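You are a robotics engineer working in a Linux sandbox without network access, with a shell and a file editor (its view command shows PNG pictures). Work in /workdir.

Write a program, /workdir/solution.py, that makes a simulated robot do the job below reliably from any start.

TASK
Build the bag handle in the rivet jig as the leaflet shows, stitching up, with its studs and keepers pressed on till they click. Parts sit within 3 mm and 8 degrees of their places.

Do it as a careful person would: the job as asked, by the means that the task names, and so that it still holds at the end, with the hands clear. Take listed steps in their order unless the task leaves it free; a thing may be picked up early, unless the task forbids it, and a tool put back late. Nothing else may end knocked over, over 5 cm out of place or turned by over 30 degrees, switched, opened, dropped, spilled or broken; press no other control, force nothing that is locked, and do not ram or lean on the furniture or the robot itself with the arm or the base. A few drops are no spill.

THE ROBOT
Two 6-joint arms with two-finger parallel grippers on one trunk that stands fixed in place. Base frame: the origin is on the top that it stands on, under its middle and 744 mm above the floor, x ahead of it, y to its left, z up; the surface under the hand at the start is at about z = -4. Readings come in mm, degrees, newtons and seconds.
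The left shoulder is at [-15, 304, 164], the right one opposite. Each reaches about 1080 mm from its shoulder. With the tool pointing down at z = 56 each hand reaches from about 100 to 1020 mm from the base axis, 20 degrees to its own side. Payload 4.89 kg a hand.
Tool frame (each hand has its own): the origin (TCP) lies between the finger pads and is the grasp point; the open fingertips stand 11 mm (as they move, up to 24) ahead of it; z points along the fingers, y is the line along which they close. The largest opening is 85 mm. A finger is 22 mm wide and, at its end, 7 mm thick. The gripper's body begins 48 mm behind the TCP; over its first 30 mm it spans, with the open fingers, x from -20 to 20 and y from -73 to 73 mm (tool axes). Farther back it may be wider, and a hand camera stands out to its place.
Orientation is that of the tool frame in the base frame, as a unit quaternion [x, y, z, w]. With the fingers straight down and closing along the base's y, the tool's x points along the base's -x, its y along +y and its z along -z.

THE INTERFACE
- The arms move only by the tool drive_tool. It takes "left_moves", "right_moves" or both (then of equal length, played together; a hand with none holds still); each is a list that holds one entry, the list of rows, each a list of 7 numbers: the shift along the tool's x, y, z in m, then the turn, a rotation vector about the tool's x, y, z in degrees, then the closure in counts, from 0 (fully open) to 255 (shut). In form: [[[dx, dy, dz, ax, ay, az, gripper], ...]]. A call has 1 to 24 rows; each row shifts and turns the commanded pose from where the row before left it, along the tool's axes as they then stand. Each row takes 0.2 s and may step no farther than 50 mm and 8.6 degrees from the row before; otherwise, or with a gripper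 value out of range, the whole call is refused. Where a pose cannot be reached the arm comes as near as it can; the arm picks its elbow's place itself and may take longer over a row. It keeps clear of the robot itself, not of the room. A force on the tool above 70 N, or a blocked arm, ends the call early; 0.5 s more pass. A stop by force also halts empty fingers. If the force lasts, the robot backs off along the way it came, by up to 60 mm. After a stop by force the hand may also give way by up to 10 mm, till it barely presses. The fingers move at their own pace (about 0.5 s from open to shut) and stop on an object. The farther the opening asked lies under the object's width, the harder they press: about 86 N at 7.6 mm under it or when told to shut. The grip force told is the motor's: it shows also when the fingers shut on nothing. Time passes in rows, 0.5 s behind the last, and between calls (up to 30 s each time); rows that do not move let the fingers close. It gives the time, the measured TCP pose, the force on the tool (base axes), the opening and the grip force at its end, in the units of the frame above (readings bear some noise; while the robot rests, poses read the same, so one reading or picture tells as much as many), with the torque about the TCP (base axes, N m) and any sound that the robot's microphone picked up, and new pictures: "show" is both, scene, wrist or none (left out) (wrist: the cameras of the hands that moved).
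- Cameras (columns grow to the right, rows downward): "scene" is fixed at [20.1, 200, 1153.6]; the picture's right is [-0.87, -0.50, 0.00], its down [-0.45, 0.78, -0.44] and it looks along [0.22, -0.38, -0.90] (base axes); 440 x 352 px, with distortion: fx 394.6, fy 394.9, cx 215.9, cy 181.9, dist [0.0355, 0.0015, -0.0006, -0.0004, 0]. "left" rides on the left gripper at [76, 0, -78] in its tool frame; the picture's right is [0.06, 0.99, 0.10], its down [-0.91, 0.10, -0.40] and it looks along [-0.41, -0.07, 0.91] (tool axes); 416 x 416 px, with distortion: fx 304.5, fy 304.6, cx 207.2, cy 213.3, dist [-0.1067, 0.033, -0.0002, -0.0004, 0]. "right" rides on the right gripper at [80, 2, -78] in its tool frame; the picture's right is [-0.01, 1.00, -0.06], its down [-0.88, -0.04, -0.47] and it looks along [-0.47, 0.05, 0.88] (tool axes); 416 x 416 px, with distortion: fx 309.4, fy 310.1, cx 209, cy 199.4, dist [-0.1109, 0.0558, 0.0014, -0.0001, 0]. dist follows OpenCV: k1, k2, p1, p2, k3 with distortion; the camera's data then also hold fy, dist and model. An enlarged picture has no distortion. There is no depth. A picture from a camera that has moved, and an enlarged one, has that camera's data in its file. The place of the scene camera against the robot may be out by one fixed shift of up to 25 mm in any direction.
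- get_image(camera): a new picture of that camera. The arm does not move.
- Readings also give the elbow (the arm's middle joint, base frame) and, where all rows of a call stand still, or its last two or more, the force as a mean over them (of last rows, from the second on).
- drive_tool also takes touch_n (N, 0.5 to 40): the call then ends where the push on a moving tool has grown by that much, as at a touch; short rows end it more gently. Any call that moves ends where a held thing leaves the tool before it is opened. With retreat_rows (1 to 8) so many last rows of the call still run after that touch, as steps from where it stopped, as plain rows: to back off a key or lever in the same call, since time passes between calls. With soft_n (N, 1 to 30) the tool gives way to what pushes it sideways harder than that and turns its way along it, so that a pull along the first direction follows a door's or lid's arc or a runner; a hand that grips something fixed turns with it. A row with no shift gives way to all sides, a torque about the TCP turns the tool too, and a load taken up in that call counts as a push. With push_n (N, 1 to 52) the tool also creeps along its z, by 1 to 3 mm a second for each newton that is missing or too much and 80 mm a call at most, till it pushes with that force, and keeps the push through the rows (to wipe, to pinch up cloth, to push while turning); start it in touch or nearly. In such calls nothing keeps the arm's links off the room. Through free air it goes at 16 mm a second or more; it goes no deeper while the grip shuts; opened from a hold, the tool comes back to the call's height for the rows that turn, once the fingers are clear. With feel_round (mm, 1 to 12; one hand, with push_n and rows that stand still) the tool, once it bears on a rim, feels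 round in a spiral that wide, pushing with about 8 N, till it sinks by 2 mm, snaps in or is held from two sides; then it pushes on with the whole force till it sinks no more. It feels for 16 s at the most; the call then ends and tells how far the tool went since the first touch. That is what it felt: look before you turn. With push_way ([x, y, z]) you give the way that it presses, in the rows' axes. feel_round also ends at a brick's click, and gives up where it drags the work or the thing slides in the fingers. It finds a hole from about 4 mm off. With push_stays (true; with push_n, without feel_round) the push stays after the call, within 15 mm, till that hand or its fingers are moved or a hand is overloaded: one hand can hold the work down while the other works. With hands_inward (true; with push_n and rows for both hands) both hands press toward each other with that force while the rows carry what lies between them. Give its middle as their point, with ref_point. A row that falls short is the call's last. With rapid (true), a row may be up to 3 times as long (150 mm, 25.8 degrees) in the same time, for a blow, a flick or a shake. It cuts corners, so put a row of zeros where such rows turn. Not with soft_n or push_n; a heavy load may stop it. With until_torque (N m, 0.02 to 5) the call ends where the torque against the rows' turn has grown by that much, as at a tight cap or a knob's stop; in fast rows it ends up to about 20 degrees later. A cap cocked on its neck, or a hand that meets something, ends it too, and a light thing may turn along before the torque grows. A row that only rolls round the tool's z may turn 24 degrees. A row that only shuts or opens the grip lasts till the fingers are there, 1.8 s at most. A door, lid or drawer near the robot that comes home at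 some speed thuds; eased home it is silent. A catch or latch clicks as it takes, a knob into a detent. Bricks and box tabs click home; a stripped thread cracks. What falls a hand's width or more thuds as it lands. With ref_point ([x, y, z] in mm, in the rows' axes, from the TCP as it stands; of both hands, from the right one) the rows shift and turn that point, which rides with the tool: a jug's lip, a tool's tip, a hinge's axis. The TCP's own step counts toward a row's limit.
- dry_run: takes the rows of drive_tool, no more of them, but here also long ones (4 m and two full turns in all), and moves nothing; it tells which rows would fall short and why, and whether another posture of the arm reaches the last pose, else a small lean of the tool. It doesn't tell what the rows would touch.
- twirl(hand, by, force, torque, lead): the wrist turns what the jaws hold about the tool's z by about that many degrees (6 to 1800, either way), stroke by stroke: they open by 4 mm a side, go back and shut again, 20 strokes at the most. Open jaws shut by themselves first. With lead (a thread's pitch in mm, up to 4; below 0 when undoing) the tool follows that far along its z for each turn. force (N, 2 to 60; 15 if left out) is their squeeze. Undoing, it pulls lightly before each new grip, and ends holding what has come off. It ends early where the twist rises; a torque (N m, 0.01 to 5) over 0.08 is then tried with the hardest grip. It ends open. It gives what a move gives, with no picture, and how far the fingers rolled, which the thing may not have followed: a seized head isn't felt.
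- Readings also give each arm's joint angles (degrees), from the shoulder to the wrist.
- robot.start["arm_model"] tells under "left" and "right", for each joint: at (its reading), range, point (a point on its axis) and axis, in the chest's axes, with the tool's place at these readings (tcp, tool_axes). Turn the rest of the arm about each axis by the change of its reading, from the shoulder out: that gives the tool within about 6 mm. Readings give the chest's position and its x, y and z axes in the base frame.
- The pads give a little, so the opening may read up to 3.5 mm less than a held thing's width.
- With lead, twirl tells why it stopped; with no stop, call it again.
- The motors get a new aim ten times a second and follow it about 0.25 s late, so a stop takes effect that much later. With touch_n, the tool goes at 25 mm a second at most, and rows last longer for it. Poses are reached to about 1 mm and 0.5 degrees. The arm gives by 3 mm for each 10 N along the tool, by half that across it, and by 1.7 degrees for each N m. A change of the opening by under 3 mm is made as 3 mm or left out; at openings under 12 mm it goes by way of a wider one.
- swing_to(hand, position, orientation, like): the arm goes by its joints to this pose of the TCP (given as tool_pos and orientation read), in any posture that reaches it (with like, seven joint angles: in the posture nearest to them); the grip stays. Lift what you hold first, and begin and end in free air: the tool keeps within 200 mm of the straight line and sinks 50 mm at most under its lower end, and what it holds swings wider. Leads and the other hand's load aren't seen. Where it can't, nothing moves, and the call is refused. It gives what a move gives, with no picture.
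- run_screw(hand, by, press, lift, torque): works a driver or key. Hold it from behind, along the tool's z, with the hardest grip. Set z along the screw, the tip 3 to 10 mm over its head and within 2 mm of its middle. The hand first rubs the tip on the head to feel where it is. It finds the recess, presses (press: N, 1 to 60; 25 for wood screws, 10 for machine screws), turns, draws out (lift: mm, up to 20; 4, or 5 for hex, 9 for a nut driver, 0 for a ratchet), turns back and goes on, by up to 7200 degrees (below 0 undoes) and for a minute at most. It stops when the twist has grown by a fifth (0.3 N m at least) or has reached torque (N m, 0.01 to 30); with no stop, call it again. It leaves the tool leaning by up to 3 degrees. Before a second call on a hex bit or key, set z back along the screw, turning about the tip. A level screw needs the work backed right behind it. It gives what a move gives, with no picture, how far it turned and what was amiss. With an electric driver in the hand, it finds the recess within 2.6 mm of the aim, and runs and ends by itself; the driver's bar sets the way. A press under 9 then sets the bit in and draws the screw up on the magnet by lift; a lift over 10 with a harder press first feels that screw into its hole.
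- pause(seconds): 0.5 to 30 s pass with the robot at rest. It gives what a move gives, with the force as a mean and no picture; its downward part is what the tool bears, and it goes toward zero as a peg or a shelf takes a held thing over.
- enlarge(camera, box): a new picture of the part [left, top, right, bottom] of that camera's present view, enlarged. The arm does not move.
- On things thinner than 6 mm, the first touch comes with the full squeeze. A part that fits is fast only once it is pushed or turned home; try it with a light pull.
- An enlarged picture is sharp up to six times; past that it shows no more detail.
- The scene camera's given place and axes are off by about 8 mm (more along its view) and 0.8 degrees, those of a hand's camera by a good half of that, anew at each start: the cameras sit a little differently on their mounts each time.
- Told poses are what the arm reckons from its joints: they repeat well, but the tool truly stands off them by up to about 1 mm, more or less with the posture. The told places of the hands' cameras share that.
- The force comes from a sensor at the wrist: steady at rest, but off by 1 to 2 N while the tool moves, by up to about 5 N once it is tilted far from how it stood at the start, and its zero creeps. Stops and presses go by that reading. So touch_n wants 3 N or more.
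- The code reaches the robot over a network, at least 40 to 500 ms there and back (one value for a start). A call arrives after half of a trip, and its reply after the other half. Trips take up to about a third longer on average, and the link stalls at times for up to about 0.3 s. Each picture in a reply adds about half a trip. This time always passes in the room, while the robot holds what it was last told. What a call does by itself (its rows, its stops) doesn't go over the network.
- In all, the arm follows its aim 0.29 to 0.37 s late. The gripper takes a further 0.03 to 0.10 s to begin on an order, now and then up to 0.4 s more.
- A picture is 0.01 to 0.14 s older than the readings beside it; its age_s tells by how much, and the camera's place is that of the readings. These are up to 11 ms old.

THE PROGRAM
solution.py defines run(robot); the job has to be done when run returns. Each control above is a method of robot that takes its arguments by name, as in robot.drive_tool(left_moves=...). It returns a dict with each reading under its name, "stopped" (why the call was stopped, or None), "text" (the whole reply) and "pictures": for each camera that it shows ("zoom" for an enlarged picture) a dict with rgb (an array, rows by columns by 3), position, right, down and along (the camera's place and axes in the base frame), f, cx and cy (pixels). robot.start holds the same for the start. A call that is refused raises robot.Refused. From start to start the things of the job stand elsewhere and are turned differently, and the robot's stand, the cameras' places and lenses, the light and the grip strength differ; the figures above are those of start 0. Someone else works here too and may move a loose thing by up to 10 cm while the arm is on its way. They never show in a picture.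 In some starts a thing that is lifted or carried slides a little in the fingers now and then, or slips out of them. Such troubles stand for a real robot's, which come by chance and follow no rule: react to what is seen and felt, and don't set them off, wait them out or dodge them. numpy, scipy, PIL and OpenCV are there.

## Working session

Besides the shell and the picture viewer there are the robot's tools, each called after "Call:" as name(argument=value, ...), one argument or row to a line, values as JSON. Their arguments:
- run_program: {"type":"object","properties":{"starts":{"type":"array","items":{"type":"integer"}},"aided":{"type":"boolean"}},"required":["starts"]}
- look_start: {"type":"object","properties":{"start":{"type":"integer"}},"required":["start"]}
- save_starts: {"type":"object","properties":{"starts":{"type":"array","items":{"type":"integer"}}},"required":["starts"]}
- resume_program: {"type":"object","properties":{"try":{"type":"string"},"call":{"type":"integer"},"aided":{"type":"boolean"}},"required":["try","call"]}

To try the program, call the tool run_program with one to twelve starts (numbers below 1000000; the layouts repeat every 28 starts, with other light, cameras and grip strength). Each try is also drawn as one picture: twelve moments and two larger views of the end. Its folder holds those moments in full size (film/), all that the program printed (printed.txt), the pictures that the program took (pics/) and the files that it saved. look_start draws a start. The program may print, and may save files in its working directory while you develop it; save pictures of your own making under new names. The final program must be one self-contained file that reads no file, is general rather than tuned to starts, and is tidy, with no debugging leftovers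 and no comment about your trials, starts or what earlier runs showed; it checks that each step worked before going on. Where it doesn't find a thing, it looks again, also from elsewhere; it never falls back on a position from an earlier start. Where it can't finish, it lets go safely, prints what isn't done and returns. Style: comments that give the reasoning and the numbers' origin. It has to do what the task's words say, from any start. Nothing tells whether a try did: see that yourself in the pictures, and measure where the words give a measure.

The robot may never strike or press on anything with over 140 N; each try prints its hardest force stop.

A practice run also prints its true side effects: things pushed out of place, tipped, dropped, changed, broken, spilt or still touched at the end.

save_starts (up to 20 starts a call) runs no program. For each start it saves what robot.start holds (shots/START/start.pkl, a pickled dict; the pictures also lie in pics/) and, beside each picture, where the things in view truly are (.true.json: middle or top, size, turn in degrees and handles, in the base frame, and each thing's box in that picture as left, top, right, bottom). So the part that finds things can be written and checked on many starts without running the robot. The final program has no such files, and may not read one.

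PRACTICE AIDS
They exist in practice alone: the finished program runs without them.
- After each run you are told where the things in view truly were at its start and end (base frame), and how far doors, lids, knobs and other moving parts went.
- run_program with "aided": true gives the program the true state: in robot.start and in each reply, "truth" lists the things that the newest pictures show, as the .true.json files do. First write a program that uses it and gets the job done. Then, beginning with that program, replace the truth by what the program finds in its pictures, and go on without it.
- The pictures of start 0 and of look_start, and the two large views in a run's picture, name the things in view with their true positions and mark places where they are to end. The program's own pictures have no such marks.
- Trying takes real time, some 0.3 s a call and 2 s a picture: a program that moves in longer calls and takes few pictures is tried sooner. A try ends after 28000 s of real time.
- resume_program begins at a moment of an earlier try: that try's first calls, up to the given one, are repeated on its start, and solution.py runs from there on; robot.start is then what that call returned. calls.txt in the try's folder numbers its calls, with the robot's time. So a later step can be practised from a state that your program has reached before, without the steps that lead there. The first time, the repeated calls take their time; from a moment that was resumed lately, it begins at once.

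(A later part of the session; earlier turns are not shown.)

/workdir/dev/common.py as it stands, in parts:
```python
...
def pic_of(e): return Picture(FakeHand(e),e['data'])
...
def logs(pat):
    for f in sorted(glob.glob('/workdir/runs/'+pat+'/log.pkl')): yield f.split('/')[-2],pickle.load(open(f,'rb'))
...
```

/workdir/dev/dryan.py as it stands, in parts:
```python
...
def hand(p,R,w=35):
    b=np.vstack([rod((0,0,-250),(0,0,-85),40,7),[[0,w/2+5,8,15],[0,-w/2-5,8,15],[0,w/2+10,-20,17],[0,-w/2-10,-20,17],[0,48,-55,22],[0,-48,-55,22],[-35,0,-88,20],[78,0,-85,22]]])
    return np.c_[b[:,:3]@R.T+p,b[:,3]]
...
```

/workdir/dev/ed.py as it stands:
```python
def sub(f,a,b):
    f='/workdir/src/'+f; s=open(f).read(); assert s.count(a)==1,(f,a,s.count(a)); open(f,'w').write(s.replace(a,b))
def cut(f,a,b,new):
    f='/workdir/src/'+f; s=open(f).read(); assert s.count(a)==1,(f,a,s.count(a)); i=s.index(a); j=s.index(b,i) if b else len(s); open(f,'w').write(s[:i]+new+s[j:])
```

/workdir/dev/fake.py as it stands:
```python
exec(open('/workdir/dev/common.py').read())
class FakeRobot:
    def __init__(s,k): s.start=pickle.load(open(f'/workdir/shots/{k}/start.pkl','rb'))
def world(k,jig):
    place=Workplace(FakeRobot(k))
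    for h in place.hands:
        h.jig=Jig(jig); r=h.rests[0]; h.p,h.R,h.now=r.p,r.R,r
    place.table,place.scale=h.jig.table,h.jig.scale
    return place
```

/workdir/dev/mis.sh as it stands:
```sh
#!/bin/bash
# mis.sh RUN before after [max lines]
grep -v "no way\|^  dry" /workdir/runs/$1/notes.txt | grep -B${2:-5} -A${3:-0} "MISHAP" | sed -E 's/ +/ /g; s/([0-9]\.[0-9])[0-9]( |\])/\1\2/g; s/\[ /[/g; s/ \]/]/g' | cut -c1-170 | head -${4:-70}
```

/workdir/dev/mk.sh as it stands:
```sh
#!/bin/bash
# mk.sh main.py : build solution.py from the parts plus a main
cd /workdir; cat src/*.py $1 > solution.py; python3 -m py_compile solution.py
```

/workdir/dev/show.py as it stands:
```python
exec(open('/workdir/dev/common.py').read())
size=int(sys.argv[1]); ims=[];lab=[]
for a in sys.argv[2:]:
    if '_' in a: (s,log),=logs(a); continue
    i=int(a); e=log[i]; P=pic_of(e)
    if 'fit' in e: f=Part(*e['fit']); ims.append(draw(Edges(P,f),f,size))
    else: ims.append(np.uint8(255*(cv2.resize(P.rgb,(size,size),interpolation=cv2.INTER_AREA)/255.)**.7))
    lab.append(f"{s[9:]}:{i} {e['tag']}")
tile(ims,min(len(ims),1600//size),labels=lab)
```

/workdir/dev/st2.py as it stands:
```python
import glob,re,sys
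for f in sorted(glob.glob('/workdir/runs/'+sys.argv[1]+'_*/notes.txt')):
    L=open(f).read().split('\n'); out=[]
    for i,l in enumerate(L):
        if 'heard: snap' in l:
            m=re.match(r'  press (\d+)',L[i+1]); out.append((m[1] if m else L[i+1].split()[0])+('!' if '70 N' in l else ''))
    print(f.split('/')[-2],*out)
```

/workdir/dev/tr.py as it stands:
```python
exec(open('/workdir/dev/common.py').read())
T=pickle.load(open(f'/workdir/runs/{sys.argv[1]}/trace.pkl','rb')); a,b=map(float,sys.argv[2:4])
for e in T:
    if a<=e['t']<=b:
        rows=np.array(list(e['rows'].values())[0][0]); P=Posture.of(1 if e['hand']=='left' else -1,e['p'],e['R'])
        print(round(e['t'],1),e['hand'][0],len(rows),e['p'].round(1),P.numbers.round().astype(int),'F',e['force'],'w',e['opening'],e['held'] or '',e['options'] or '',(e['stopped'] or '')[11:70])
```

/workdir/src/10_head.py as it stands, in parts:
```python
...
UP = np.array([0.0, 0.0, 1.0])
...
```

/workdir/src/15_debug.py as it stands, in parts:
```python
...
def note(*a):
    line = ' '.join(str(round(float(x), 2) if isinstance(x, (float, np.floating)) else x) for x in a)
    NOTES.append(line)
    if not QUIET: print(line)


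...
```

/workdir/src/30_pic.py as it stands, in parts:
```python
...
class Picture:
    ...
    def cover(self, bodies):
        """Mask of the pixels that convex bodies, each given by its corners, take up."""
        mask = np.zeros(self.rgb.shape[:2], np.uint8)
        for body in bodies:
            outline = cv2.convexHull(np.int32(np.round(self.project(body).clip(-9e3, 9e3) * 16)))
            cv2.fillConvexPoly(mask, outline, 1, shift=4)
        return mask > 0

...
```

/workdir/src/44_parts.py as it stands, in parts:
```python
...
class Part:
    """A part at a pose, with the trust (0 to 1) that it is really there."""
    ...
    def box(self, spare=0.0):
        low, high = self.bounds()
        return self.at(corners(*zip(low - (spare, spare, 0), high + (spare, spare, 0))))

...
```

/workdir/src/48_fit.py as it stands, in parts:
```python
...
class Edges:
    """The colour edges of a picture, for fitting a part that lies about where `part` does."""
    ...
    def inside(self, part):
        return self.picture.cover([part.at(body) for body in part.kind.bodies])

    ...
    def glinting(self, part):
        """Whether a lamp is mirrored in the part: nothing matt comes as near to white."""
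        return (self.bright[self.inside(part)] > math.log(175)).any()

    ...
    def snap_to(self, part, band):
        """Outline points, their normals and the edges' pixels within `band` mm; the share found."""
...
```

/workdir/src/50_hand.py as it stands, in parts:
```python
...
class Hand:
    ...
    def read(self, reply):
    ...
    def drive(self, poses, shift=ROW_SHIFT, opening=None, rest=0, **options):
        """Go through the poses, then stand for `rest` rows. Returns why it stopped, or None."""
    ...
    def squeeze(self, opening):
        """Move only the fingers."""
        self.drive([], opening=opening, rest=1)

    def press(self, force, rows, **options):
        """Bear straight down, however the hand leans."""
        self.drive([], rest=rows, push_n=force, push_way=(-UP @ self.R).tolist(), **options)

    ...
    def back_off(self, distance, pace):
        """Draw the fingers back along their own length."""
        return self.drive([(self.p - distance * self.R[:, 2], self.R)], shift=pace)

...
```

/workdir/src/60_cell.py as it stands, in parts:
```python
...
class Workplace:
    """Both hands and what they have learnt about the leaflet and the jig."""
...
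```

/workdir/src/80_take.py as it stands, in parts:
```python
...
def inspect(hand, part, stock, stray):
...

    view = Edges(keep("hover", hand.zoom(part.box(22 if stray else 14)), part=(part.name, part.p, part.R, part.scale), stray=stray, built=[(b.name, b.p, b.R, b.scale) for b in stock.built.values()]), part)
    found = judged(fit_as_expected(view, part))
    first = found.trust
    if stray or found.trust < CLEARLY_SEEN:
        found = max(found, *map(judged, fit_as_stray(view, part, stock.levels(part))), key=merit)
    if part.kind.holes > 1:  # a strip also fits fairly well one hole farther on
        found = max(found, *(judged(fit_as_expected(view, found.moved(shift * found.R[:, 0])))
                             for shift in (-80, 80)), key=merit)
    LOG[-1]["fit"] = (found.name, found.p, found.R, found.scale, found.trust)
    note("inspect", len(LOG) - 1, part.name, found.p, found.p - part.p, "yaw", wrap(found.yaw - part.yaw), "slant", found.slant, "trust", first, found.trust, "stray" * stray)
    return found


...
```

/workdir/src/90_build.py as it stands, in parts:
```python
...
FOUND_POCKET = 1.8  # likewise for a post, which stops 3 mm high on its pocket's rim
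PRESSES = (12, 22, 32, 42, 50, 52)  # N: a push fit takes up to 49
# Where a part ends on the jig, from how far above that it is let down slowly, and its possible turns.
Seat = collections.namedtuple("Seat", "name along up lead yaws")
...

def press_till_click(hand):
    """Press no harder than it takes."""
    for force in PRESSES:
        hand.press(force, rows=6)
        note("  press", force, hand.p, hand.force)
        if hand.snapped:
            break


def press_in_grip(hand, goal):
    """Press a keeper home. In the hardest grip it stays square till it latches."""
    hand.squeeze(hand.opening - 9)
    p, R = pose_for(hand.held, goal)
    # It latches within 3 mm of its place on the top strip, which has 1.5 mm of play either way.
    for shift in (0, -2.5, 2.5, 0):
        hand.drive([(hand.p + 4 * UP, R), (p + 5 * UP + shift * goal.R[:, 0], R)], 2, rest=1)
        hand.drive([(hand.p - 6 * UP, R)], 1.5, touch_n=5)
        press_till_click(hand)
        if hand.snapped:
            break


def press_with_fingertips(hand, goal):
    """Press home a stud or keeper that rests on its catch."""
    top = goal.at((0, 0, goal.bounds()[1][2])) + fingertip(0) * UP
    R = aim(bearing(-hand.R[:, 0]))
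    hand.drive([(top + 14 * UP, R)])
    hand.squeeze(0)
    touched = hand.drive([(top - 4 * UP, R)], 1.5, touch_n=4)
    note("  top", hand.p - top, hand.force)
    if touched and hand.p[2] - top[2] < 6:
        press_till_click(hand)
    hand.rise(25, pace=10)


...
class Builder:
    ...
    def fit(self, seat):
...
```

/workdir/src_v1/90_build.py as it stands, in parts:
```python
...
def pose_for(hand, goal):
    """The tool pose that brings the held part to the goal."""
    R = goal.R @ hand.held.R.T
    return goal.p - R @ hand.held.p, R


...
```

View /workdir/out/a.png

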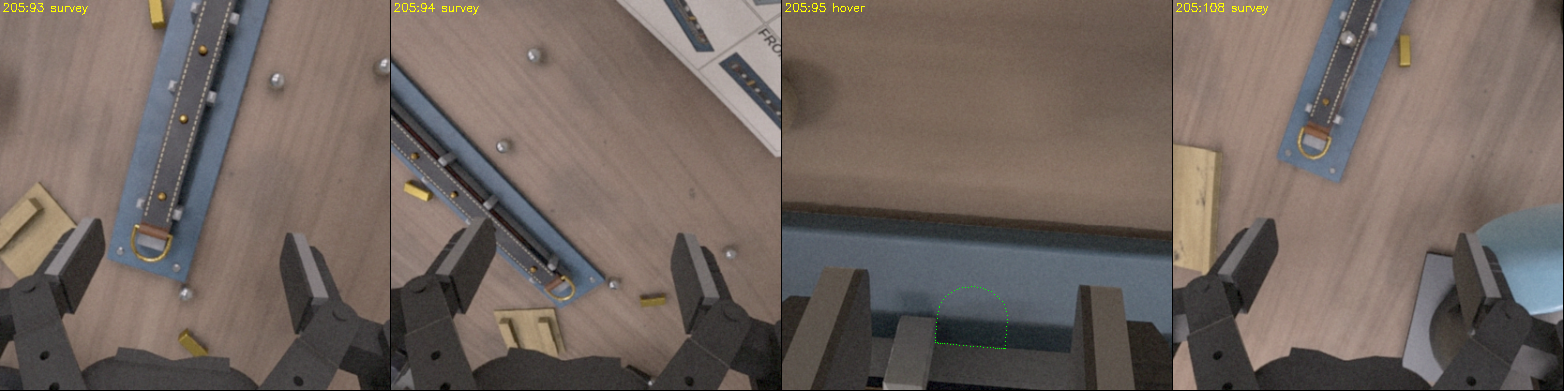

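View /workdir/runs/040_start205/film.png

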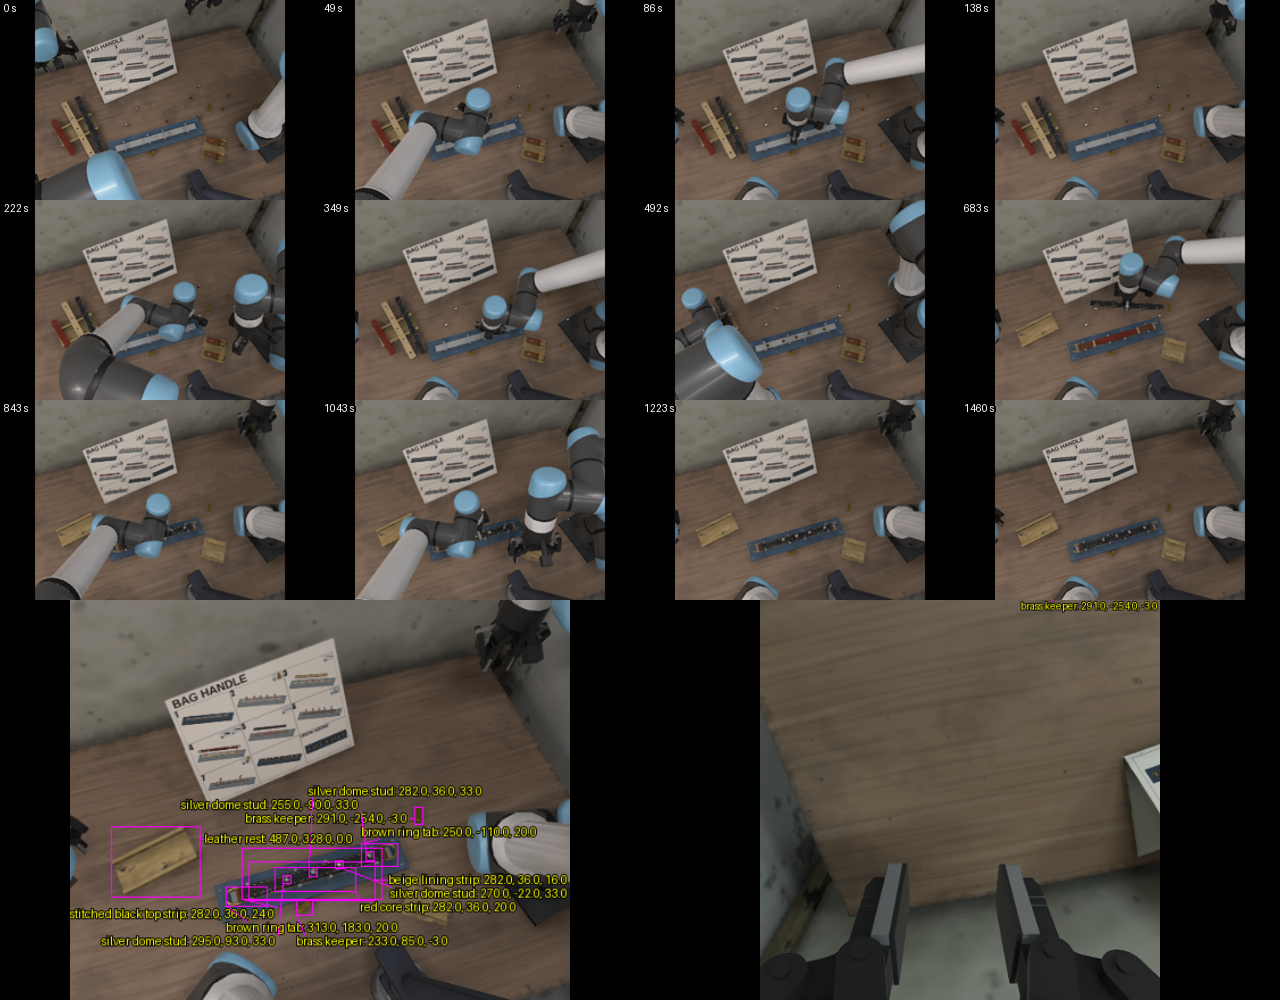

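```bash
cd /workdir && grep "^hover stud" runs/033_start9/notes.txt | cut -c1-100; grep "^border\|^rests\|^leaflet" runs/033_start9/notes.txt runs/040_start205/notes.txt; grep "^hover stud" runs/040_start205/notes.txt | awk '{print $3}' | tr '\n' ' '; grep -c "^view" runs/040_start205/notes.txt; grep "no grasp" runs/040_start205/notes.txt
```

```text
hover stud 0.99 [403.64 122.43  -8.36] left 0 15 0 (120, 0, 0) t 485.6
hover stud 0.97 [ 410.12 -279.17   -8.36] right 0 15 0 (140, 0, 0) t 541.6
hover stud 0.92 [ 279.89 -194.     -8.36] right 0 15 0 (220, 0, 0) t 580.6
hover stud 0.9 [453.22  46.01  -8.36] right 0 15 0 (240, 0, 0) t 614.0
hover stud 0.52 [ 154.37 -378.17   -8.36] left 0 15 -7 (300, 16, 0) t 657.5
runs/033_start9/notes.txt:border left 707.99 497.9
runs/033_start9/notes.txt:border right 645.47 490.51
runs/033_start9/notes.txt:rests [25, 0, 60, -60, 100, -100, 140, -140]
runs/033_start9/notes.txt:rests [25, 0, 60, -60, 100, -100, -140]
runs/033_start9/notes.txt:leaflet [543.33 -28.75  -3.34 384.47] 0.97 ('beige', 'black')
runs/040_start205/notes.txt:border left 695.23 497.6
runs/040_start205/notes.txt:border right 658.74 491.22
runs/040_start205/notes.txt:rests [25, 0, 60, -60, 100, -100, 140, -140]
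runs/040_start205/notes.txt:rests [25, 0, 60, -60, 100, -100, -140]
runs/040_start205/notes.txt:leaflet [538.25 -36.17  -3.02 382.93] 0.97 ('beige', 'black')
0.97 1.0 0.97 0.96 0.96 0.95 0.36 0.36 0.34 0.25 0.38 0.34 0.22 0.2 0.27 0.17 0.16 0.16 0.16 0.15 0.13 0.22 0.2 0.11 0.16 0.41 0.2 0.19 0.22 0.18 0.11 32
```

```bash
cd /workdir && grep -A1 "^hover stud.*\[ 15[0-9].* -37" runs/040_start205/notes.txt runs/033_start9/notes.txt | cut -c1-170; I=$(grep -A1 "^hover stud.*\[ 15[0-9].* -37" runs/040_start205/notes.txt | grep inspect | awk '{print $2}');  python3 dev/show.py 390 040_start205 $I; cp out/a.png out/b.png;  python3 dev/show.py 390 033_start9 $(grep -A1 "^hover stud.*\[ 15[0-9].* -37" runs/033_start9/notes.txt | grep inspect | awk '{print $2}'); python3 -c "
import cv2,numpy as np
cv2.imwrite('out/a.png',np.hstack([cv2.imread('out/b.png')[:,:1173],cv2.imread('out/a.png')[:,:391]]))"; cat dev/in2.py
```

```text
runs/040_start205/notes.txt:hover stud 0.34 [ 155.26 -377.63   -8.71] left 0 15 0 (20, 16, 0) t 988.4
runs/040_start205/notes.txt-inspect 113 stud [ 156.21 -375.82   -8.73] [ 0.95  1.81 -0.02] yaw -0.0 slant 0.0 trust 0.5 0.5 
--
runs/040_start205/notes.txt:hover stud 0.16 [ 153.88 -374.83   -8.71] left 0 15 0 (340, 16, 0) t 1164.5
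runs/040_start205/notes.txt-inspect 129 stud [ 156.73 -375.63   -8.69] [ 2.85 -0.8   0.01] yaw -0.0 slant 0.0 trust 0.46 0.46 stray
--
runs/040_start205/notes.txt:hover stud 0.11 [ 154.46 -377.42   -8.71] left 0 15 0 (340, 16, 0) t 1249.9
runs/040_start205/notes.txt-inspect 136 stud [ 155.12 -376.65   -8.7 ] [0.66 0.77 0.  ] yaw -0.0 slant 0.0 trust 0.47 0.47 stray
--
runs/033_start9/notes.txt:hover stud 0.52 [ 154.37 -378.17   -8.36] left 0 15 -7 (300, 16, 0) t 657.5
runs/033_start9/notes.txt-inspect 86 stud [ 156.58 -376.52   -8.41] [ 2.21  1.65 -0.05] yaw -0.0 slant 0.0 trust 0.59 0.59 
exec(open('/workdir/dev/fake.py').read())
QUIET=True
class H(FakeHand):
    def __init__(s,e):
        super().__init__(e); s.e=e; s.jig=Jig(e['jig']); s.other=s; s.reply={'t':0}
    def zoom(s,pts): return Picture(s,s.e['data'])
_P=world(0,[0,0,0,0,1])
def redo(log,i,stray=None):
    e=log[i]; h=H(e); _P.left.jig=h.jig; stock=Stock(_P)
    built=[x['built'] for x in log[:i+1] if 'built' in x][-1]
    stock.built={j:Part(*b) for j,b in enumerate(built)}
    part=Part(*e['part']); f=inspect(h,part,stock,e.get('stray',False) if stray is None else stray); LOG.clear()
    return f,Edges(h.zoom(0),part)
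```

View /workdir/out/a.png

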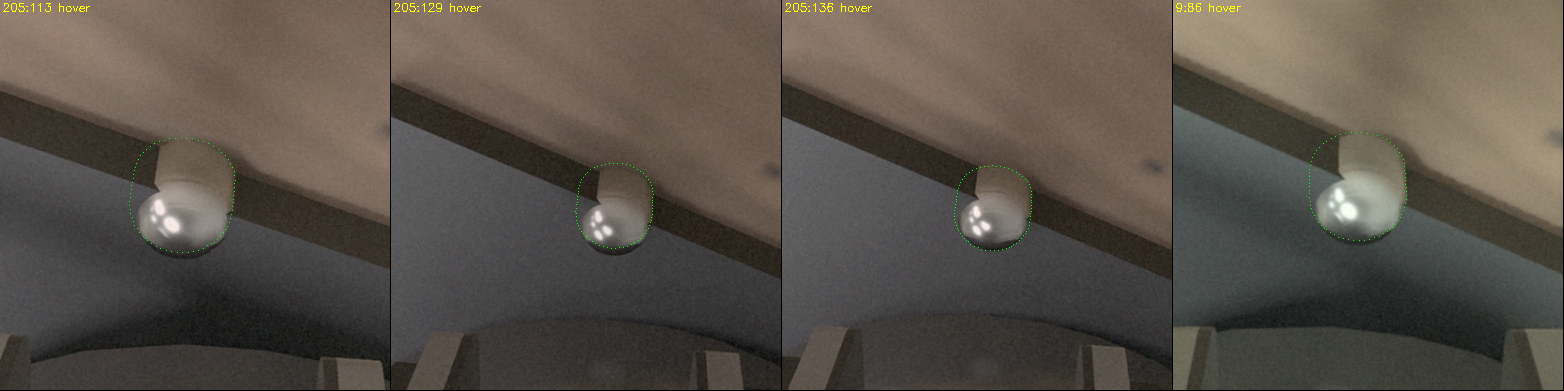

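```bash
cd /workdir && cat > dev/stud5.py <<'E'
exec(open('/workdir/dev/common.py').read())
rows=[]
for run,log in logs('0[234]*'):
    if run<'026': continue
    for i,e in enumerate(log):
        if e['tag']!='hover' or 'fit' not in e or e['fit'][0]!='stud': continue
        part=Part(*e['part']); fit=Part(*e['fit']); v=Edges(pic_of(e),part)
        ins=v.inside(fit)
        if not ins.any(): continue
        around=v.picture.cover([fit.box(6)])&~ins
        taken=i+1<len(log) and log[i+1]['tag']=='held'
        raw=v.snap_to(fit,0.3)[3]
        th=cv2.morphologyEx(v.bright,cv2.MORPH_TOPHAT,cv2.getStructuringElement(cv2.MORPH_ELLIPSE,(int(4*v.per_mm)|1,)*2))
        rows.append((run,i,taken,fit.lie,fit.trust,raw,float(np.exp(v.bright[ins].max())),float(np.exp(v.bright[around].max())),float(th[ins].max()),float(np.percentile(v.bright[ins],80)-np.median(v.bright[around]))))
pickle.dump(rows,open('/workdir/out/stud5.pkl','wb'))
A=np.array([r[4:] for r in rows if r[2]]); print(len(A)); print(np.percentile(A,(0,2,10,50,90,100),axis=0))
for r in rows:
    if not r[2] and r[3]==0 and (r[4]>.36 or r[6]>175): print(r[:2],np.array(r[4:]))
E
python3 dev/stud5.py
```

```text
176
[[  0.54   0.44 215.46  58.93   0.52   0.06]
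 [  0.62   0.52 223.03  65.25   0.58   0.15]
 [  0.76   0.65 230.6   75.69   0.67   0.26]
 [  0.92   0.81 252.75  94.75   0.9    0.44]
 [  1.01   0.91 258.86 113.91   1.13   0.64]
 [  1.09   0.99 258.97 165.41   1.27   1.12]]
('026_start26', 107) [  0.88   0.73 245.45  77.26   1.25   0.89]
('026_start26', 152) [  0.44   0.33  94.85 122.02   0.44  -0.58]
('026_start6', 84) [  1.07   0.97 256.27  55.9    1.35   0.96]
('033_start15', 70) [  0.81   0.71 249.76  91.76   1.1    0.45]
('033_start15', 85) [  0.87   0.77 251.08  88.64   0.89   0.57]
('033_start22', 141) [  0.32   0.22 240.97 241.4    0.76   0.35]
('033_start23', 113) [  0.38   0.28 254.1  254.85   0.79   0.07]
('038_start9', 184) [  0.5    0.4  244.05 107.7    0.74   0.31]
('040_start200', 109) [  0.88   0.78 242.85  82.58   0.92   0.38]
('040_start202', 101) [  0.84   0.74 258.31 101.97   1.2    0.89]
('040_start205', 113) [  0.5    0.4  233.59  89.11   0.78   1.01]
('040_start205', 118) [  0.29   0.19 246.22 181.24   1.46   1.03]
('040_start205', 119) [  0.29   0.19 238.16 190.99   1.29   1.06]
('040_start205', 129) [  0.46   0.36 224.38  75.2    0.99   0.77]
('040_start205', 136) [  0.47   0.37 240.29  68.13   0.99   0.77]
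```

```bash
cd /workdir && python3 - <<'E'
exec(open('dev/ed.py').read())
sub('80_take.py','''                             for shift in (-80, 80)), key=merit)
''','''                             for shift in (-80, 80)), key=merit)
    if part.name == "stud" and view.glinting(found):  # however it lies, it is there
        found.trust += 0.15
''')
E
cat > dev/st3.py <<'E'
exec(open('/workdir/dev/common.py').read())
T=collections.defaultdict(list)
for run,log in logs('0[34]*'):
    if run<'033': continue
    for i,e in enumerate(log):
        if 'fit' not in e: continue
        taken=e['tag']!='hover' or i+1<len(log) and log[i+1]['tag']=='held'
        if taken: T[e['fit'][0],e['tag']].append(e['fit'][4])
        elif .42<e['fit'][4]<.6 and e['fit'][0]!='stud': print(run,i,e['fit'][0],round(e['fit'][4],2),e['stray'],end='; ')
print()
for k in sorted(T): print(k,len(T[k]),np.percentile(T[k],(0,3,10,50)))
E
python3 dev/st3.py
```

```text
033_start15 98 keeper 0.54 True; 033_start22 36 post 0.42 True; 036_start10 60 beige 0.55 True; 036_start10 114 post 0.52 False; 036_start10 116 post 0.47 True; 036_start13 58 black 0.56 True; 036_start16 69 beige 0.59 True; 036_start9 144 tab 0.53 True; 036_start9 147 tab 0.5 True; 038_start10 81 beige 0.55 True; 038_start10 115 tab 0.45 True; 038_start10 136 tab 0.53 True; 038_start10 139 tab 0.43 True; 038_start10 182 tab 0.56 True; 038_start10 183 tab 0.48 True; 038_start16 57 post 0.42 False; 038_start16 58 post 0.47 False; 038_start16 113 tab 0.59 True; 038_start16 114 tab 0.51 True; 038_start9 146 tab 0.47 True; 039_start4 120 black 0.47 True; 040_start200 50 post 0.43 False; 040_start203 119 keeper 0.44 True; 040_start204 45 post 0.54 True; 040_start204 48 post 0.5 True; 
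('beige', 'check') 37 [0.73 0.83 0.86 0.89]
('beige', 'held') 136 [0.49 0.74 0.76 0.92]
('beige', 'hover') 72 [0.65 0.7  0.75 1.  ]
('black', 'check') 39 [0.65 0.68 0.71 0.81]
('black', 'held') 105 [0.56 0.66 0.72 0.79]
('black', 'hover') 67 [0.55 0.83 0.86 0.94]
('core', 'check') 65 [0.59 0.63 0.71 0.86]
('core', 'held') 98 [0.15 0.78 0.85 0.9 ]
('core', 'hover') 56 [0.83 0.85 0.91 0.97]
('keeper', 'held') 92 [0.7  0.74 0.76 0.82]
('keeper', 'hover') 46 [0.75 0.82 0.9  0.92]
('post', 'check') 421 [0.42 0.57 0.68 0.8 ]
('post', 'held') 461 [0.55 0.72 0.75 0.86]
('post', 'hover') 228 [0.77 0.82 0.87 0.9 ]
('stud', 'held') 319 [0.47 0.71 0.74 0.83]
('stud', 'hover') 147 [0.54 0.64 0.75 0.92]
('tab', 'check') 130 [0.37 0.44 0.54 0.72]
('tab', 'held') 165 [0.49 0.63 0.74 0.81]
('tab', 'hover') 101 [0.53 0.76 0.84 0.89]
```

```bash
cd /workdir && cat dev/main_k3.py | head -40; grep -n "95[0-9]\.. s\|96[0-9]\.. s\|97[0-9]\.. s" runs/040_start202/calls.txt | tr '\n' ';'; python3 dev/st2.py '0[34]*' | tail -42 | cut -c1-100
```

```text
def run(robot):
    global QUIET
    QUIET = True
    robot.start["pictures"] = {n: robot.get_image(camera=n)["pictures"][n] for n in ("left", "right")}
    place = Workplace(robot); h = place.right
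    h.camera_error = np.array([3.67, 2.34, -2.57, -0.03, -0.35, -0.05]); h.asked_opening = 29.7
    h.hold(Part("keeper", np.array([0, 0, 26.4]), turn("x", 180), 1.049))
    h.jig = Jig([272.48, -64.21, 19.6, 86.39, 1.049])
    def truth(all=False):
        t = h.call("get_image", camera="right")["truth"]
        t = t["things"] if isinstance(t, dict) else t
        return [(x["name"][:12], np.array(x["centre"]), x.get("turn")) for x in t if "keeper" in x["name"] or all and "stud" in x["name"]]
    print(h.p, truth()); look_in_hand(h); print(NOTES[-1])
    R = aim(bearing(-h.R[:, 0])); along = heading(86.39)
    p0 = h.jig.at((87.5, 0, 1.5)) + 26.4 * UP
    h.drive([(p0 + 60 * UP, R)], 5, 29.7, rest=1); print(h.p, truth(True))
    p = p0 - 5 * along
    h.drive([(p + 12 * UP, R)], 5, rest=1)
    h.drive([(p - 2 * UP, R)], 1.5, touch_n=5)
    h.squeeze(h.opening - 9)
    print(h.p, h.force, truth())
    for f in (12, 22, 36, 52):
        h.press(f, rows=6, soft_n=1.5)
        print(f, h.p, angle_between(h.R, R), h.force, h.snapped, h.reply["stopped"], truth())
        if h.snapped: break
    let_go(h); h.rise(40); print(truth(True))
609:609 950.8 s drive_tool;610:610 951.0 s enlarge;611:611 953.1 s drive_tool;612:612 956.2 s drive_tool;613:613 957.5 s drive_tool;614:614 959.3 s drive_tool;615:615 961.1 s drive_tool;616:616 963.2 s drive_tool;617:617 965.3 s drive_tool;618:618 967.3 s drive_tool;619:619 969.5 s drive_tool;620:620 971.5 s drive_tool;621:621 973.6 s drive_tool;622:622 977.2 s drive_tool;623:623 978.7 s drive_tool;033_start0 22 12 12 felt 12 22 22
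033_start1 felt 12 felt 12 12 12 12
033_start14
033_start15 12 12 12 12 felt PLACE PLACE
033_start17 42 32 50 42 50 32 22
033_start18 22 12 22 22 22 12 12
033_start19 32 42! 32 32 42 12 22
033_start20 PLACE top felt 12 felt 12 12
033_start21 22 22 22 12 22 22 42
033_start22 felt
033_start23 PLACE 22
033_start9 32 32 32 32 32 32 32
034_start14 22 32 22 12 12 22 12
034_start22 22 12 12 felt 12 50 50
034_start23 12 PLACE PLACE PLACE PLACE 22 22
034_start24 22 22 22 22 22 22 22
034_start25 22 22 22 22 12 42 50
034_start26
035_start2 32 22 32 32 22 42 50
035_start26 22 felt 22 12 felt 22 22
035_start3 felt 22 felt 12 12 42 12
035_start5 32 32 22 32 22 12 12
036_start10
036_start13
036_start16
036_start9 32
037_start13
037_start16
038_start10
038_start13
038_start16
038_start9 32
039_start10 12
039_start13 12
039_start16 32
039_start4 PLACE
040_start200 22 22 12 32 12 12 12
040_start201 42 50 50 50 50 12 12
040_start202 felt 12 PLACE PLACE top 42 50
040_start203 22 22 22 22 22 22 22
040_start204 12 22 22 12 12 50 32
040_start205 50 32 42 50
```

```bash
cd /workdir && python3 - <<'E'
exec(open('dev/ed.py').read())
cut('90_build.py','def press_till_click(hand):','def press_in_grip','''def press_till_click(hand):
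    """Press no harder than it takes."""
    for force in PRESSES:
        hand.press(force, rows=6)
        note("  press", force, hand.p, hand.force)
        if hand.snapped:
            return
    # Friction may have taken some of that. The arm's own spring (3 mm for 10 N) gives up to 60 N.
    hand.drive([(hand.p - SHOVE * UP, hand.R)], 1.5, rest=3)
    note("  press", 60, hand.p, hand.force)


''')
sub('90_build.py','# Where a part ends on the jig,','SHOVE = 17.0\n# Where a part ends on the jig,')
E
cat > dev/main_k4.py <<'E'
def run(robot):
    global SHOVE, PRESSES
    robot.start["pictures"] = {n: robot.get_image(camera=n)["pictures"][n] for n in ("left", "right")}
    place = Workplace(robot); h = place.right
    h.asked_opening = 21
    print(h.p, h.force, h.opening)
    PRESSES = (52,)
    for SHOVE in (3, 8, 12, 15, 17, 19):
        press_till_click(h)
        if h.snapped or h.reply["stopped"]: break
    h.drive([], rest=2); print(h.p, h.force)
E
dev/mk.sh dev/main_k4.py
```

```text
(no output)
```

Call:
resume_program(
  try="040_start202",
  call=621,
)

```text
start 202: the program ran to its end; ended at 984 s after 7 calls; force stops 1, the hardest at 73 N; side effects: bh keeper0 is still touched; picture: runs/041_start202/film.png
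truly, at the start (base frame, mm): beige lining strip middle [315.0, 396.0, 19.0], turned -8.0 degrees; red core strip middle [324.0, 515.0, 19.0], turned 178.0 degrees; stitched black top strip middle [318.0, 451.0, 19.0], turned -13.0 degrees; brown ring tab middle [52.0, -121.0, 18.0], turned -146.0 degrees; brown ring tab middle [113.0, -147.0, 18.0], turned -131.0 degrees; brass rivet post middle [421.0, 249.0, 8.0], turned 37.0 degrees; brass rivet post middle [441.0, 212.0, 8.0], turned 33.0 degrees; brass keeper middle [178.0, -178.0, 4.0], turned 163.0 degrees; brass keeper middle [368.0, 84.0, 4.0], turned -3.0 degrees; silver dome stud middle [138.0, 95.0, 5.0], turned -173.0 degrees; silver dome stud middle [227.0, -222.0, 5.0], turned 169.0 degrees; silver dome stud middle [387.0, -44.0, 5.0], turned -75.0 degrees; silver dome stud middle [328.0, -155.0, 5.0], turned -116.0 degrees; leaflet middle [568.0, -12.0, 131.0], turned -102.0 degrees; leather rest middle [319.0, 452.0, 8.0], turned -93.0 degrees
truly, at the end (base frame, mm): beige lining strip middle [267.0, 106.0, 21.0], turned -101.0 degrees; stitched black top strip middle [267.0, 107.0, 28.0], turned 79.0 degrees; brown ring tab middle [240.0, -27.0, 25.0], turned -101.0 degrees; brown ring tab middle [293.0, 238.0, 25.0], turned 79.0 degrees; brass keeper middle [284.0, 190.0, 28.0], turned -101.0 degrees; brass keeper middle [251.0, 24.0, 27.0], turned 78.0 degrees; silver dome stud middle [277.0, 158.0, 37.0], turned -179.0 degrees; silver dome stud middle [257.0, 54.0, 37.0], turned 112.0 degrees; silver dome stud middle [290.0, 220.0, 37.0], turned 39.0 degrees; silver dome stud middle [267.0, 106.0, 37.0], turned -96.0 degrees; leather rest middle [319.0, 452.0, 8.0], turned -93.0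 degrees; leaflet middle [568.0, -12.0, 131.0], turned -102.0 degrees; tab rest middle [94.0, -127.0, 8.0], turned -131.0 degrees
[285.4 195.   30.2] [-2.8 -6.8 51.4] 30.3
  press 52 [285.4 195.1  30.2] [-3.  -6.8 51.7]
  press 60 [285.5 195.1  30.1] [-3.9 -8.8 58.4]
  press 52 [285.5 195.2  30.1] [-2.8 -6.7 51.3]
   >> 982.3 stopped in row 7 (right hand): the force on the tool passed its limit at 73 N (the readings are from after the stop)
  press 60 [285.5 195.2  30.5] [-0.1 -0.5  2.3]
[285.5 195.2  30.6] [0.3 0.  0.8]
```

```bash
cd /workdir && grep -A200 "^hover keeper" runs/040_start202/notes.txt | sed -E 's/ +/ /g' | cut -c1-130 | head -42; for r in 034_start22 034_start25 035_start2 040_start204 033_start21; do echo $r; grep -A200 "^hover keeper" runs/$r/notes.txt | grep "press\|top\|snap\|PLACE" | sed -E 's/ +/ /g; s/\[ /[/g' | awk '/press/{printf "%s:%s ", $2,$5} /snap/{printf "SNAP "} /PLACE|top/{printf "\n %s ",$1}' ; echo; done
```

```text
hover keeper 0.99 [366.69 84.97 -0.99] right 0 32 0 (180, 0, 0) t 824.2
inspect 105 keeper [367.28 84.57 -1.06] [ 0.59 -0.4 -0.07] yaw 0.12 slant 0.0 trust 0.91 0.91 
 grip [-0.18 -0.97 -0.59] w -0.18 26.2 [ 0.7 -0.7 0.9] [-0.03 0.92 25.47]
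held 106 [ 0.79 0.31 25.65] [0.82 0.33 0.19] [ 0.08 4.86 -0.13] trust 0.46 0.76 w 30.7
carry keeper -87.5 yaw -0.19 cost 2.43 2.43
held 107 [ 0.31 0.42 25.56] [-0.48 0.1 -0.09] [ 0.03 -0.17 -0.05] trust 0.83 0.83 w 30.7
 >> 842.2 stopped in row 9 (right hand): touch
PLACE keeper [0.44 0.5 1.53] [ 0.6 -0.4 -0.4]
 >> 847.3 stopped in row 5 (right hand): touch
 press 12 [250.5 22.7 48.7] [ 0.4 -2.3 11.8]
 press 22 [250.9 23. 48.1] [-2.4 -5. 21.7]
 press 32 [251.3 23.2 42.9] [-1.7 -1.9 26.4]
 press 42 [251.3 23.9 30.4] [ 0.1 0. 31. ]
 press 50 [251.4 23.9 30.3] [-3.1 -3.8 50.4]
 press 52 [251.4 23.9 30.3] [-3.5 -4. 53.3]
 >> 864.5 stopped in row 5 (right hand): touch
 press 12 [250. 23.9 30.4] [ 1.2 -2.8 11.8]
 press 22 [250.2 24. 30.2] [ 0.1 -1.7 22.1]
 press 32 [250.5 24.2 30.3] [-2.2 -3.9 32.5]
 press 42 [250.6 24.3 30.2] [-4.2 -6.4 43.2]
 press 50 [250.6 24.4 30.2] [-5.5 -7.8 51. ]
 press 52 [250.7 24.4 30.2] [-5.7 -7.7 51.2]
 >> 882.1 stopped in row 4 (right hand): touch
 press 12 [249.4 20.4 30.3] [ 1. 2.3 11.3]
 press 22 [249.6 20.6 30.2] [ 0.3 0.2 21.5]
 press 32 [249.8 20.6 30.1] [-2.1 0.6 32. ]
 press 42 [249.9 20.5 29.8] [-4.5 -1.4 42.8]
 press 50 [249.9 20.5 29.8] [-5.7 -2.5 51.1]
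 press 52 [249.9 20.5 29.8] [-5.9 -3. 51. ]
 >> 899.5 stopped in row 5 (right hand): touch
 press 12 [249.7 21.2 30.3] [ 0.9 0.4 11.7]
 press 22 [249.7 21.2 30.2] [-0.1 -1.5 21.7]
 press 32 [249.9 21.3 30.2] [-2. -3.2 32.7]
 press 42 [250.1 21.5 30.1] [-3.7 -5.6 43.1]
 press 50 [250.2 21.6 30.1] [-5.2 -6.9 51.6]
 press 52 [250.2 21.6 30.1] [-5.1 -7.1 51.6]
 >> 921.2 stopped in row 13 (right hand): touch
 top [0.18 0.05 0.58] [ 0.7 0.5 -0.6]
 press 12 [250.4 24.6 56.5] [-1.4 -2.5 12.2]
 press 22 [250.5 24.8 56.4] [-0.3 -3.8 20. ]
 press 32 [250.5 25. 56. ] [-2.3 -6.7 32.8]
 >> 929.5 heard: snap
034_start22

 >> 
 PLACE 
 >> 12:48.7] 22:48.6] 32:48.6] 42:45.8] SNAP 50:42.2] 
 >> 
 PLACE 
 >> 12:49. 22:49. 32:48.9] 42:46. SNAP 50:42.4] 
034_start25

 >> 
 PLACE 
 >> 12:51. 22:50.8] 32:50.7] SNAP 42:49.2] 
 PLACE 
 >> 12:51.3] 22:51.1] 32:50.9] 42:50.4] SNAP 50:47.6] 
035_start2

 >> 
 PLACE 
 >> 12:52.1] 22:51.8] 32:51.6] SNAP 42:50.7] 
 PLACE 
 >> 12:53.8] 22:53.9] 32:53.6] 42:53.4] SNAP 50:52.2] 
040_start204

 >> 
 >> 
 >> 
 >> 
 PLACE 12:42.7] 22:42.9] 32:40.7] 42:36.3] 50:22.6] 52:22.3] 
 >> 12:22.5] 22:22.6] 32:22.5] 42:22. 50:21.9] 52:21.9] 
 >> 12:22.3] 22:22.3] 32:22.2] 42:22.1] 50:22.1] 52:22.1] 
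 >> 12:22.4] 22:22.3] 32:21.8] 42:21.8] 50:21.8] 52:21.8] 
 >> 
 top 12:51. 22:50.6] 32:50.4] 42:50.4] SNAP 50:49.2] 
 >> 
 PLACE 
 >> 12:42.3] 22:42.1] SNAP 32:39.2] 
033_start21

 >> 
 PLACE 
 >> 12:47.9] SNAP 22:46.9] 
 >> 
 PLACE 
 >> 12:49.2] 22:49.1] 32:48.9] SNAP 42:47.9] 
```

```bash
cd /workdir && python3 - <<'E'
exec(open('dev/ed.py').read())
cut('90_build.py','def press_till_click(hand):','def press_with_fingertips','''def press_till_click(hand):
    """Press no harder than it takes. Returns whether the part stood up to the hardest press."""
    slid_off = hand.p[2] - 4  # the catch itself gives by 1.5 mm
    for force in PRESSES:
        hand.press(force, rows=6)
        note("  press", force, hand.p, hand.force)
        if hand.snapped or hand.p[2] < slid_off:
            return False
    # Friction may take a share of the 52 N that can be asked for; the arm's spring adds 8 N to it.
    hand.drive([(hand.p - 3.5 * UP, hand.R)], 2, rest=3)
    note("  press", 60, hand.p, hand.force)
    return not hand.snapped


def press_in_grip(hand, goal):
    """Press on a keeper till it latches or slides in the pads. The hardest grip keeps it square."""
    hand.squeeze(hand.opening - 9)
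    p, R = pose_for(hand.held, goal)
    # It latches within 3 mm of its place on the top strip, which has 1.5 mm of play either way.
    for shift in (0, -2.5, 2.5, 0):
        hand.drive([(hand.p + 4 * UP, R), (p + 5 * UP + shift * goal.R[:, 0], R)], 2, rest=1)
        hand.drive([(hand.p - 6 * UP, R)], 1.5, touch_n=5)
        if not press_till_click(hand):
            break


''')
sub('90_build.py','SHOVE = 17.0\n','')
E
python3 dev/tr.py 040_start202 969 980 | cut -c1-200; dev/mis.sh 040_start204 4 0 75 | cut -c1-140
```

```text
969.5 r 6 [285.2 195.2  31.7] [-59 673 272  -7  93 -19] F [ 0.5 -0.2 30.1] w 30.7 keeper {'push_n': 42, 'push_way': [-0.13627617091248959, 0.012365115779267181, 0.9905937154823847]} 
971.5 r 6 [285.2 195.1  30.1] [-59 672 270  -7  93 -19] F [-2.7 -5.8 49. ] w 30.3 keeper {'push_n': 50, 'push_way': [-0.13196174813120184, 0.013346558571674265, 0.9911649541849481]} 
973.6 r 6 [285.3 195.1  30.1] [-59 672 270  -7  93 -19] F [-2.8 -6.8 51.4] w 30.3 keeper {'push_n': 52, 'push_way': [-0.12844390533419398, 0.005619358409953361, 0.9917008550936925]} 
977.2 r 14 [283.5 192.9  30.6] [-59 674 270  -8  93 -19] F [2.7 1.7 1.4] w 30.3 keeper  
978.7 r 5 [283.5 193.   30.6] [-59 675 270  -8  93 -19] F [ 1.   0.8 -0.1] w 30.3 keeper {'touch_n': 5} row 4 (right hand): the force on the tool changed by as muc
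 >> 138.3 stopped in row 7 (left hand): the held thing left the tool
check 30 post [-0.6 -0.8 1.9] turn 166.2 14.7 trust 0.42
check 31 post [0.7 -0.7 1.6] turn 164.1 14.3 trust 0.57
check 32 post [0.5 0.5 1.8] turn 104.5 12.0 trust 0.59
MISHAP the rivet post is not seen in its seat [289.9 -230.9 95.9] 155.4
--
inspect 35 post [291.4 -233.1 17.6] [0.9 -2.7 7.0] yaw -154.3 slant 104.1 trust 0.2 0.6 stray
hover post 0.6 [291.4 -233.1 17.6] left 0 13 -7 (0, 40, 0) t 194.0
inspect 36 post [291.2 -232.6 17.4] [-0.1 0.5 -0.1] yaw -2.5 slant 104.1 trust 0.7 0.7 stray
 grip [-0.0 0.9 -0.1] w -2.7 0.1 [-2.5 1.6 0.6] [-0.8 -0.1 29.5]
MISHAP the rivet post was not gripped as planned [292.2 -213.1 39.6] 200.3
--
view 38 left [282.1 -321.0 211.6] 1124 t 211.5
hover post 1.0 [291.2 -232.6 17.4] left 0 13 7 (180, -40, 0) t 226.2
inspect 39 post [291.4 -234.6 17.4] [0.1 -1.9 0.0] yaw 2.6 slant 104.0 trust 0.7 0.7 stray
 grip [-0.2 0.1 -0.7] w -3.5 0.1 [-2.4 1.5 0.] [0.4 -0.0 28.5]
MISHAP the rivet post was not gripped as planned [291.3 -215.9 39.] 232.5
--
hover post 1.0 [291.4 -234.6 17.4] left 0 13 7 (325, 0, 0) t 254.5
inspect 42 post [292.6 -233.5 20.8] [1.1 1.0 3.3] yaw -3.6 slant 103.5 trust 0.6 0.7 stray
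 >> 260.0 stopped in row 4 (left hand): touch
 bumped [-0.1 -0.2 5.7] [-0.2 1.2 0.3]
MISHAP the rivet post could not be got between the fingers [288. -240.3 44.] 260.0
--
view 44 left [282.7 -200.7 197.0] 1184 t 282.0
hover post 1.0 [292.6 -233.6 20.7] left 0 13 7 (35, -24, -8) t 295.1
inspect 45 post [292.1 -234.0 20.7] [-0.5 -0.4 -0.0] yaw 1.5 slant 104.0 trust 0.5 0.5 stray
 grip [8.7 5.1 -0.0] w 0.2 13.9 [22.1 16.2 2.] [5.6 -9.6 28.1]
MISHAP the rivet post slipped out of the fingers [304.4 -258.1 115.3] 304.6
--
 >> 392.8 stopped in row 7 (left hand): touch
PLACE post [0.2 0.0 11.2] [-0.5 1.6 1.5]
 >> 410.1 the left tool went since the first touch: [-2.3, -3.5, -2.3] | stopped in row 1 (left hand): the force on the tool passed its limi
 felt [-2.1 -3.4 8.9] [-0.7 0. 1.5]
MISHAP the rivet post does not go into its seat [290.8 -229.6 76.3] 413.0
--
 >> 728.2 stopped in row 11 (right hand): the held thing left the tool
check 93 tab [-1.5 -0.6 -0.4] turn 0.7 0.0 trust 0.55
check 94 tab [0.1 -2.3 -0.4] turn 0.4 0.1 trust 0.44
check 95 tab [2.1 -0.8 -0.4] turn 0.9 0.1 trust 0.57
MISHAP the ring tab is not seen in its seat [291.5 -229.8 101.2] 739.2
--
hover tab 0.9 [328.3 -294.0 -0.0] right -8 25 0 (0, 32, -8) t 806.0
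inspect 104 tab [328.2 -293.1 0.6] [-0.0 0.8 0.7] yaw 0.0 slant 9.1 trust 0.8 0.8 stray
 >> 812.0 stopped in row 4 (right hand): touch
 bumped [1.4 2.9 8.2] [0. 1.9 0.8]
MISHAP the ring tab could not be got between the fingers [334.4 -280.8 34.2] 812.0
--
inspect 107 tab [326.8 -294.0 -0.7] [-1.4 -0.6 -0.1] yaw 1.1 slant 5.2 trust 0.6 0.7 stray
 >> 857.2 stopped in row 1 (left hand): the held thing left the tool
 grip [-0.1 -0.1 0.4] w -0.8 7.2 [-0.2 0.3 1.] [-1.4 -7.6 23.6]
 >> 858.1 stopped in row 2 (left hand): the held thing left the tool
MISHAP the ring tab slipped out of the fingers [323.3 -303.4 26.6] 858.1
--
inspect 118 black [241.2 232.5 7.9] [-0.0 0.0 -0.1] yaw -0.0 slant 0.0 trust 0.9 0.9 
 grip [-0.2 -0.0 0.1] w 0.1 17.6 [-0.4 0.9 1.2] [-0.2 -0.0 21.6]
held 119 [0.2 -0.3 21.8] [0.4 -0.3 0.2] [-0. -0.2 -0.0] trust 0.8 0.8 w 25.7
 >> 993.0 heard: thud | stopped in row 14 (left hand): the held thing left the tool
MISHAP the stitched strip slipped out of the fingers [372.4 377.2 290.8] 993.0
--
 grip [-0.1 0.4 0.5] w 0.1 18.4 [-1.3 1.3 4.7] [0.1 -0.4 23.2]
held 124 [-0.5 -0.1 23.0] [-0.6 -0.1 -0.2] [0. 0.1 -0.6] trust 0.7 0.7 w 25.7
turn over 572
 >> 1028.3 stopped in row 9 (left hand): the held thing left the tool
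MISHAP the stitched strip slipped out of the fingers [445.1 273.5 189.8] 1028.3
--
 grip [-0.0 0.2 0.9] w 0.1 17.4 [-2.2 0.1 1.6] [-0.0 -0.2 23.7]
held 129 [0.6 -0.0 24.] [0.6 -0.0 0.2] [-0.0 0.3 -0.1] trust 0.8 0.8 w 25.7
turn over 582
 handover [-34.7 361.3 259.9 79.9 44.2 6.] [36.2 267.5 110.9 -100.3 45.8 5.8] None 25.7 [-3.8 3.5 1.2] [-2.7 -0.9 -0.1]
MISHAP the stitched strip lay with its stitching down [305.4 164.8 151.4] 1087.1
--
hover keeper 0.9 [448.2 -135.5 -8.7] left 0 32 0 (0, 0, 0) t 1350.5
inspect 153 keeper [448.1 -135.4 -8.7] [-0.0 0.0 -0.0] yaw -1.8 slant 0.0 trust 0.9 0.9 
 grip [0.1 0.2 0.5] w 0.0 17.0 [-0.4 1.7 3.7] [-0.1 -0.1 26.5]
```

```bash
cd /workdir && grep "heard: snap" runs/035_start2/notes.txt | tail -3; T=$(grep "heard: snap" runs/035_start2/notes.txt | tail -1 | awk '{print int($2)}'); python3 dev/tr.py 035_start2 $((T-3)) $((T+8)) | cut -c1-130;  T=$(grep "heard: snap" runs/040_start201/notes.txt | sed -n 3p | awk '{print int($2)}'); python3 dev/tr.py 040_start201 $((T-3)) $((T+8)) | cut -c1-130; grep -c "press 52" runs/0[23]*/notes.txt | grep -v ":0"
```

```text
   >> 721.6 heard: snap
   >> 762.6 heard: snap
   >> 807.5 heard: snap
805.3 r 6 [311.3 174.5  53.4] [-56 649 295  -4  93 -30] F [-3.2 -7.7 41.1] w 33.9 keeper {'push_n': 42, 'push_way': [-0.0760948083
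807.5 r 6 [311.  174.3  52.2] [-56 651 293  -4  93 -30] F [-4.4 -9.4 48.2] w 33.9 keeper {'push_n': 50, 'push_way': [-0.0775515961
810.1 r 1 [311.  174.3  52.5] [-56 653 293  -5  93 -30] F [ 0.6 -0.3  0. ] w 42.1   
811.9 r 4 [310.5 175.1  54.9] [-56 649 296  -4  92 -30] F [ 1.  -0.4 -0.4] w 42.1   
813.0 r 1 [310.6 174.7  74.4] [-56 649 316  -4  92 -30] F [ 0.6 -0.2  0.3] w 42.1   
653.4 l 6 [279.2 113.2  68.7] [-34 352 311   0  90 -32] F [-4.1  4.9 42.3] w 0.0  {'push_n': 42, 'push_way': [0.001167570334117044
655.6 l 6 [279.6 113.3  68. ] [-34 354 310   0  90 -33] F [-7.2  6.8 50.6] w 0.0  {'push_n': 50, 'push_way': [-0.00050781464765360
657.2 l 3 [279.3 113.8  75.2] [-34 353 317   0  90 -33] F [-0.2 -0.1  0.1] w 0.0   
658.5 l 1 [279.  113.7  95.9] [-34 353 338   0  90 -33] F [-0.5 -0.2 -0.1] w 0.0   
662.6 r 12 [ 308.9 -379.1   80.1] [ 22 249 320  -8  90  -2] F [ 0.2 -0.4  0.3] w 33.9   
runs/021_start10/notes.txt:3
runs/021_start13/notes.txt:2
runs/021_start16/notes.txt:1
runs/021_start2/notes.txt:7
runs/021_start6/notes.txt:2
runs/026_start11/notes.txt:13
runs/026_start6/notes.txt:1
runs/033_start22/notes.txt:1
runs/033_start23/notes.txt:4
```

```bash
cd /workdir && python3 - <<'E'
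exec(open('dev/ed.py').read())
cut('90_build.py','def press_till_click(hand):','def press_in_grip','''def press_till_click(hand):
    """Press no harder than it takes. Returns whether the part bore it all without a click."""
    heights = []
    for force in PRESSES:
        hand.press(min(force, 52), rows=6)
        if force > 52:  # more cannot be asked for, but the arm is a spring of 0.4 mm a newton
            hand.drive([(hand.p - 0.4 * (force - 52) * UP, hand.R)], 2, rest=3)
        note("  press", force, hand.p, hand.force)
        heights.append(hand.p[2])
        sliding = heights[0] - heights[-1] > 4  # the catch itself gives by 1.5 mm
        if hand.snapped or sliding:
            break
    hand.press(4, rows=4)  # ease off, or the next move would start from the strained arm's aim
    note("  eased", hand.p, hand.force)
    return not (hand.snapped or sliding)


''')
sub('90_build.py','PRESSES = (12, 22, 32, 42, 50, 52)  # N: a push fit takes up to 49','PRESSES = (12, 22, 32, 42, 50, 60)  # N: a push fit takes up to 49, and friction some more')
E
cat > dev/main_k4.py <<'E'
def run(robot):
    robot.start["pictures"] = {n: robot.get_image(camera=n)["pictures"][n] for n in ("left", "right")}
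    place = Workplace(robot); h = place.right
    h.asked_opening = 21
    print(h.p, h.force, h.opening)
    print(press_till_click(h))
    h.squeeze(39); print(h.p, h.force)
    h.back_off(24, 7); print(h.p, h.force)
E
dev/mk.sh dev/main_k4.py
```

```text
(no output)
```

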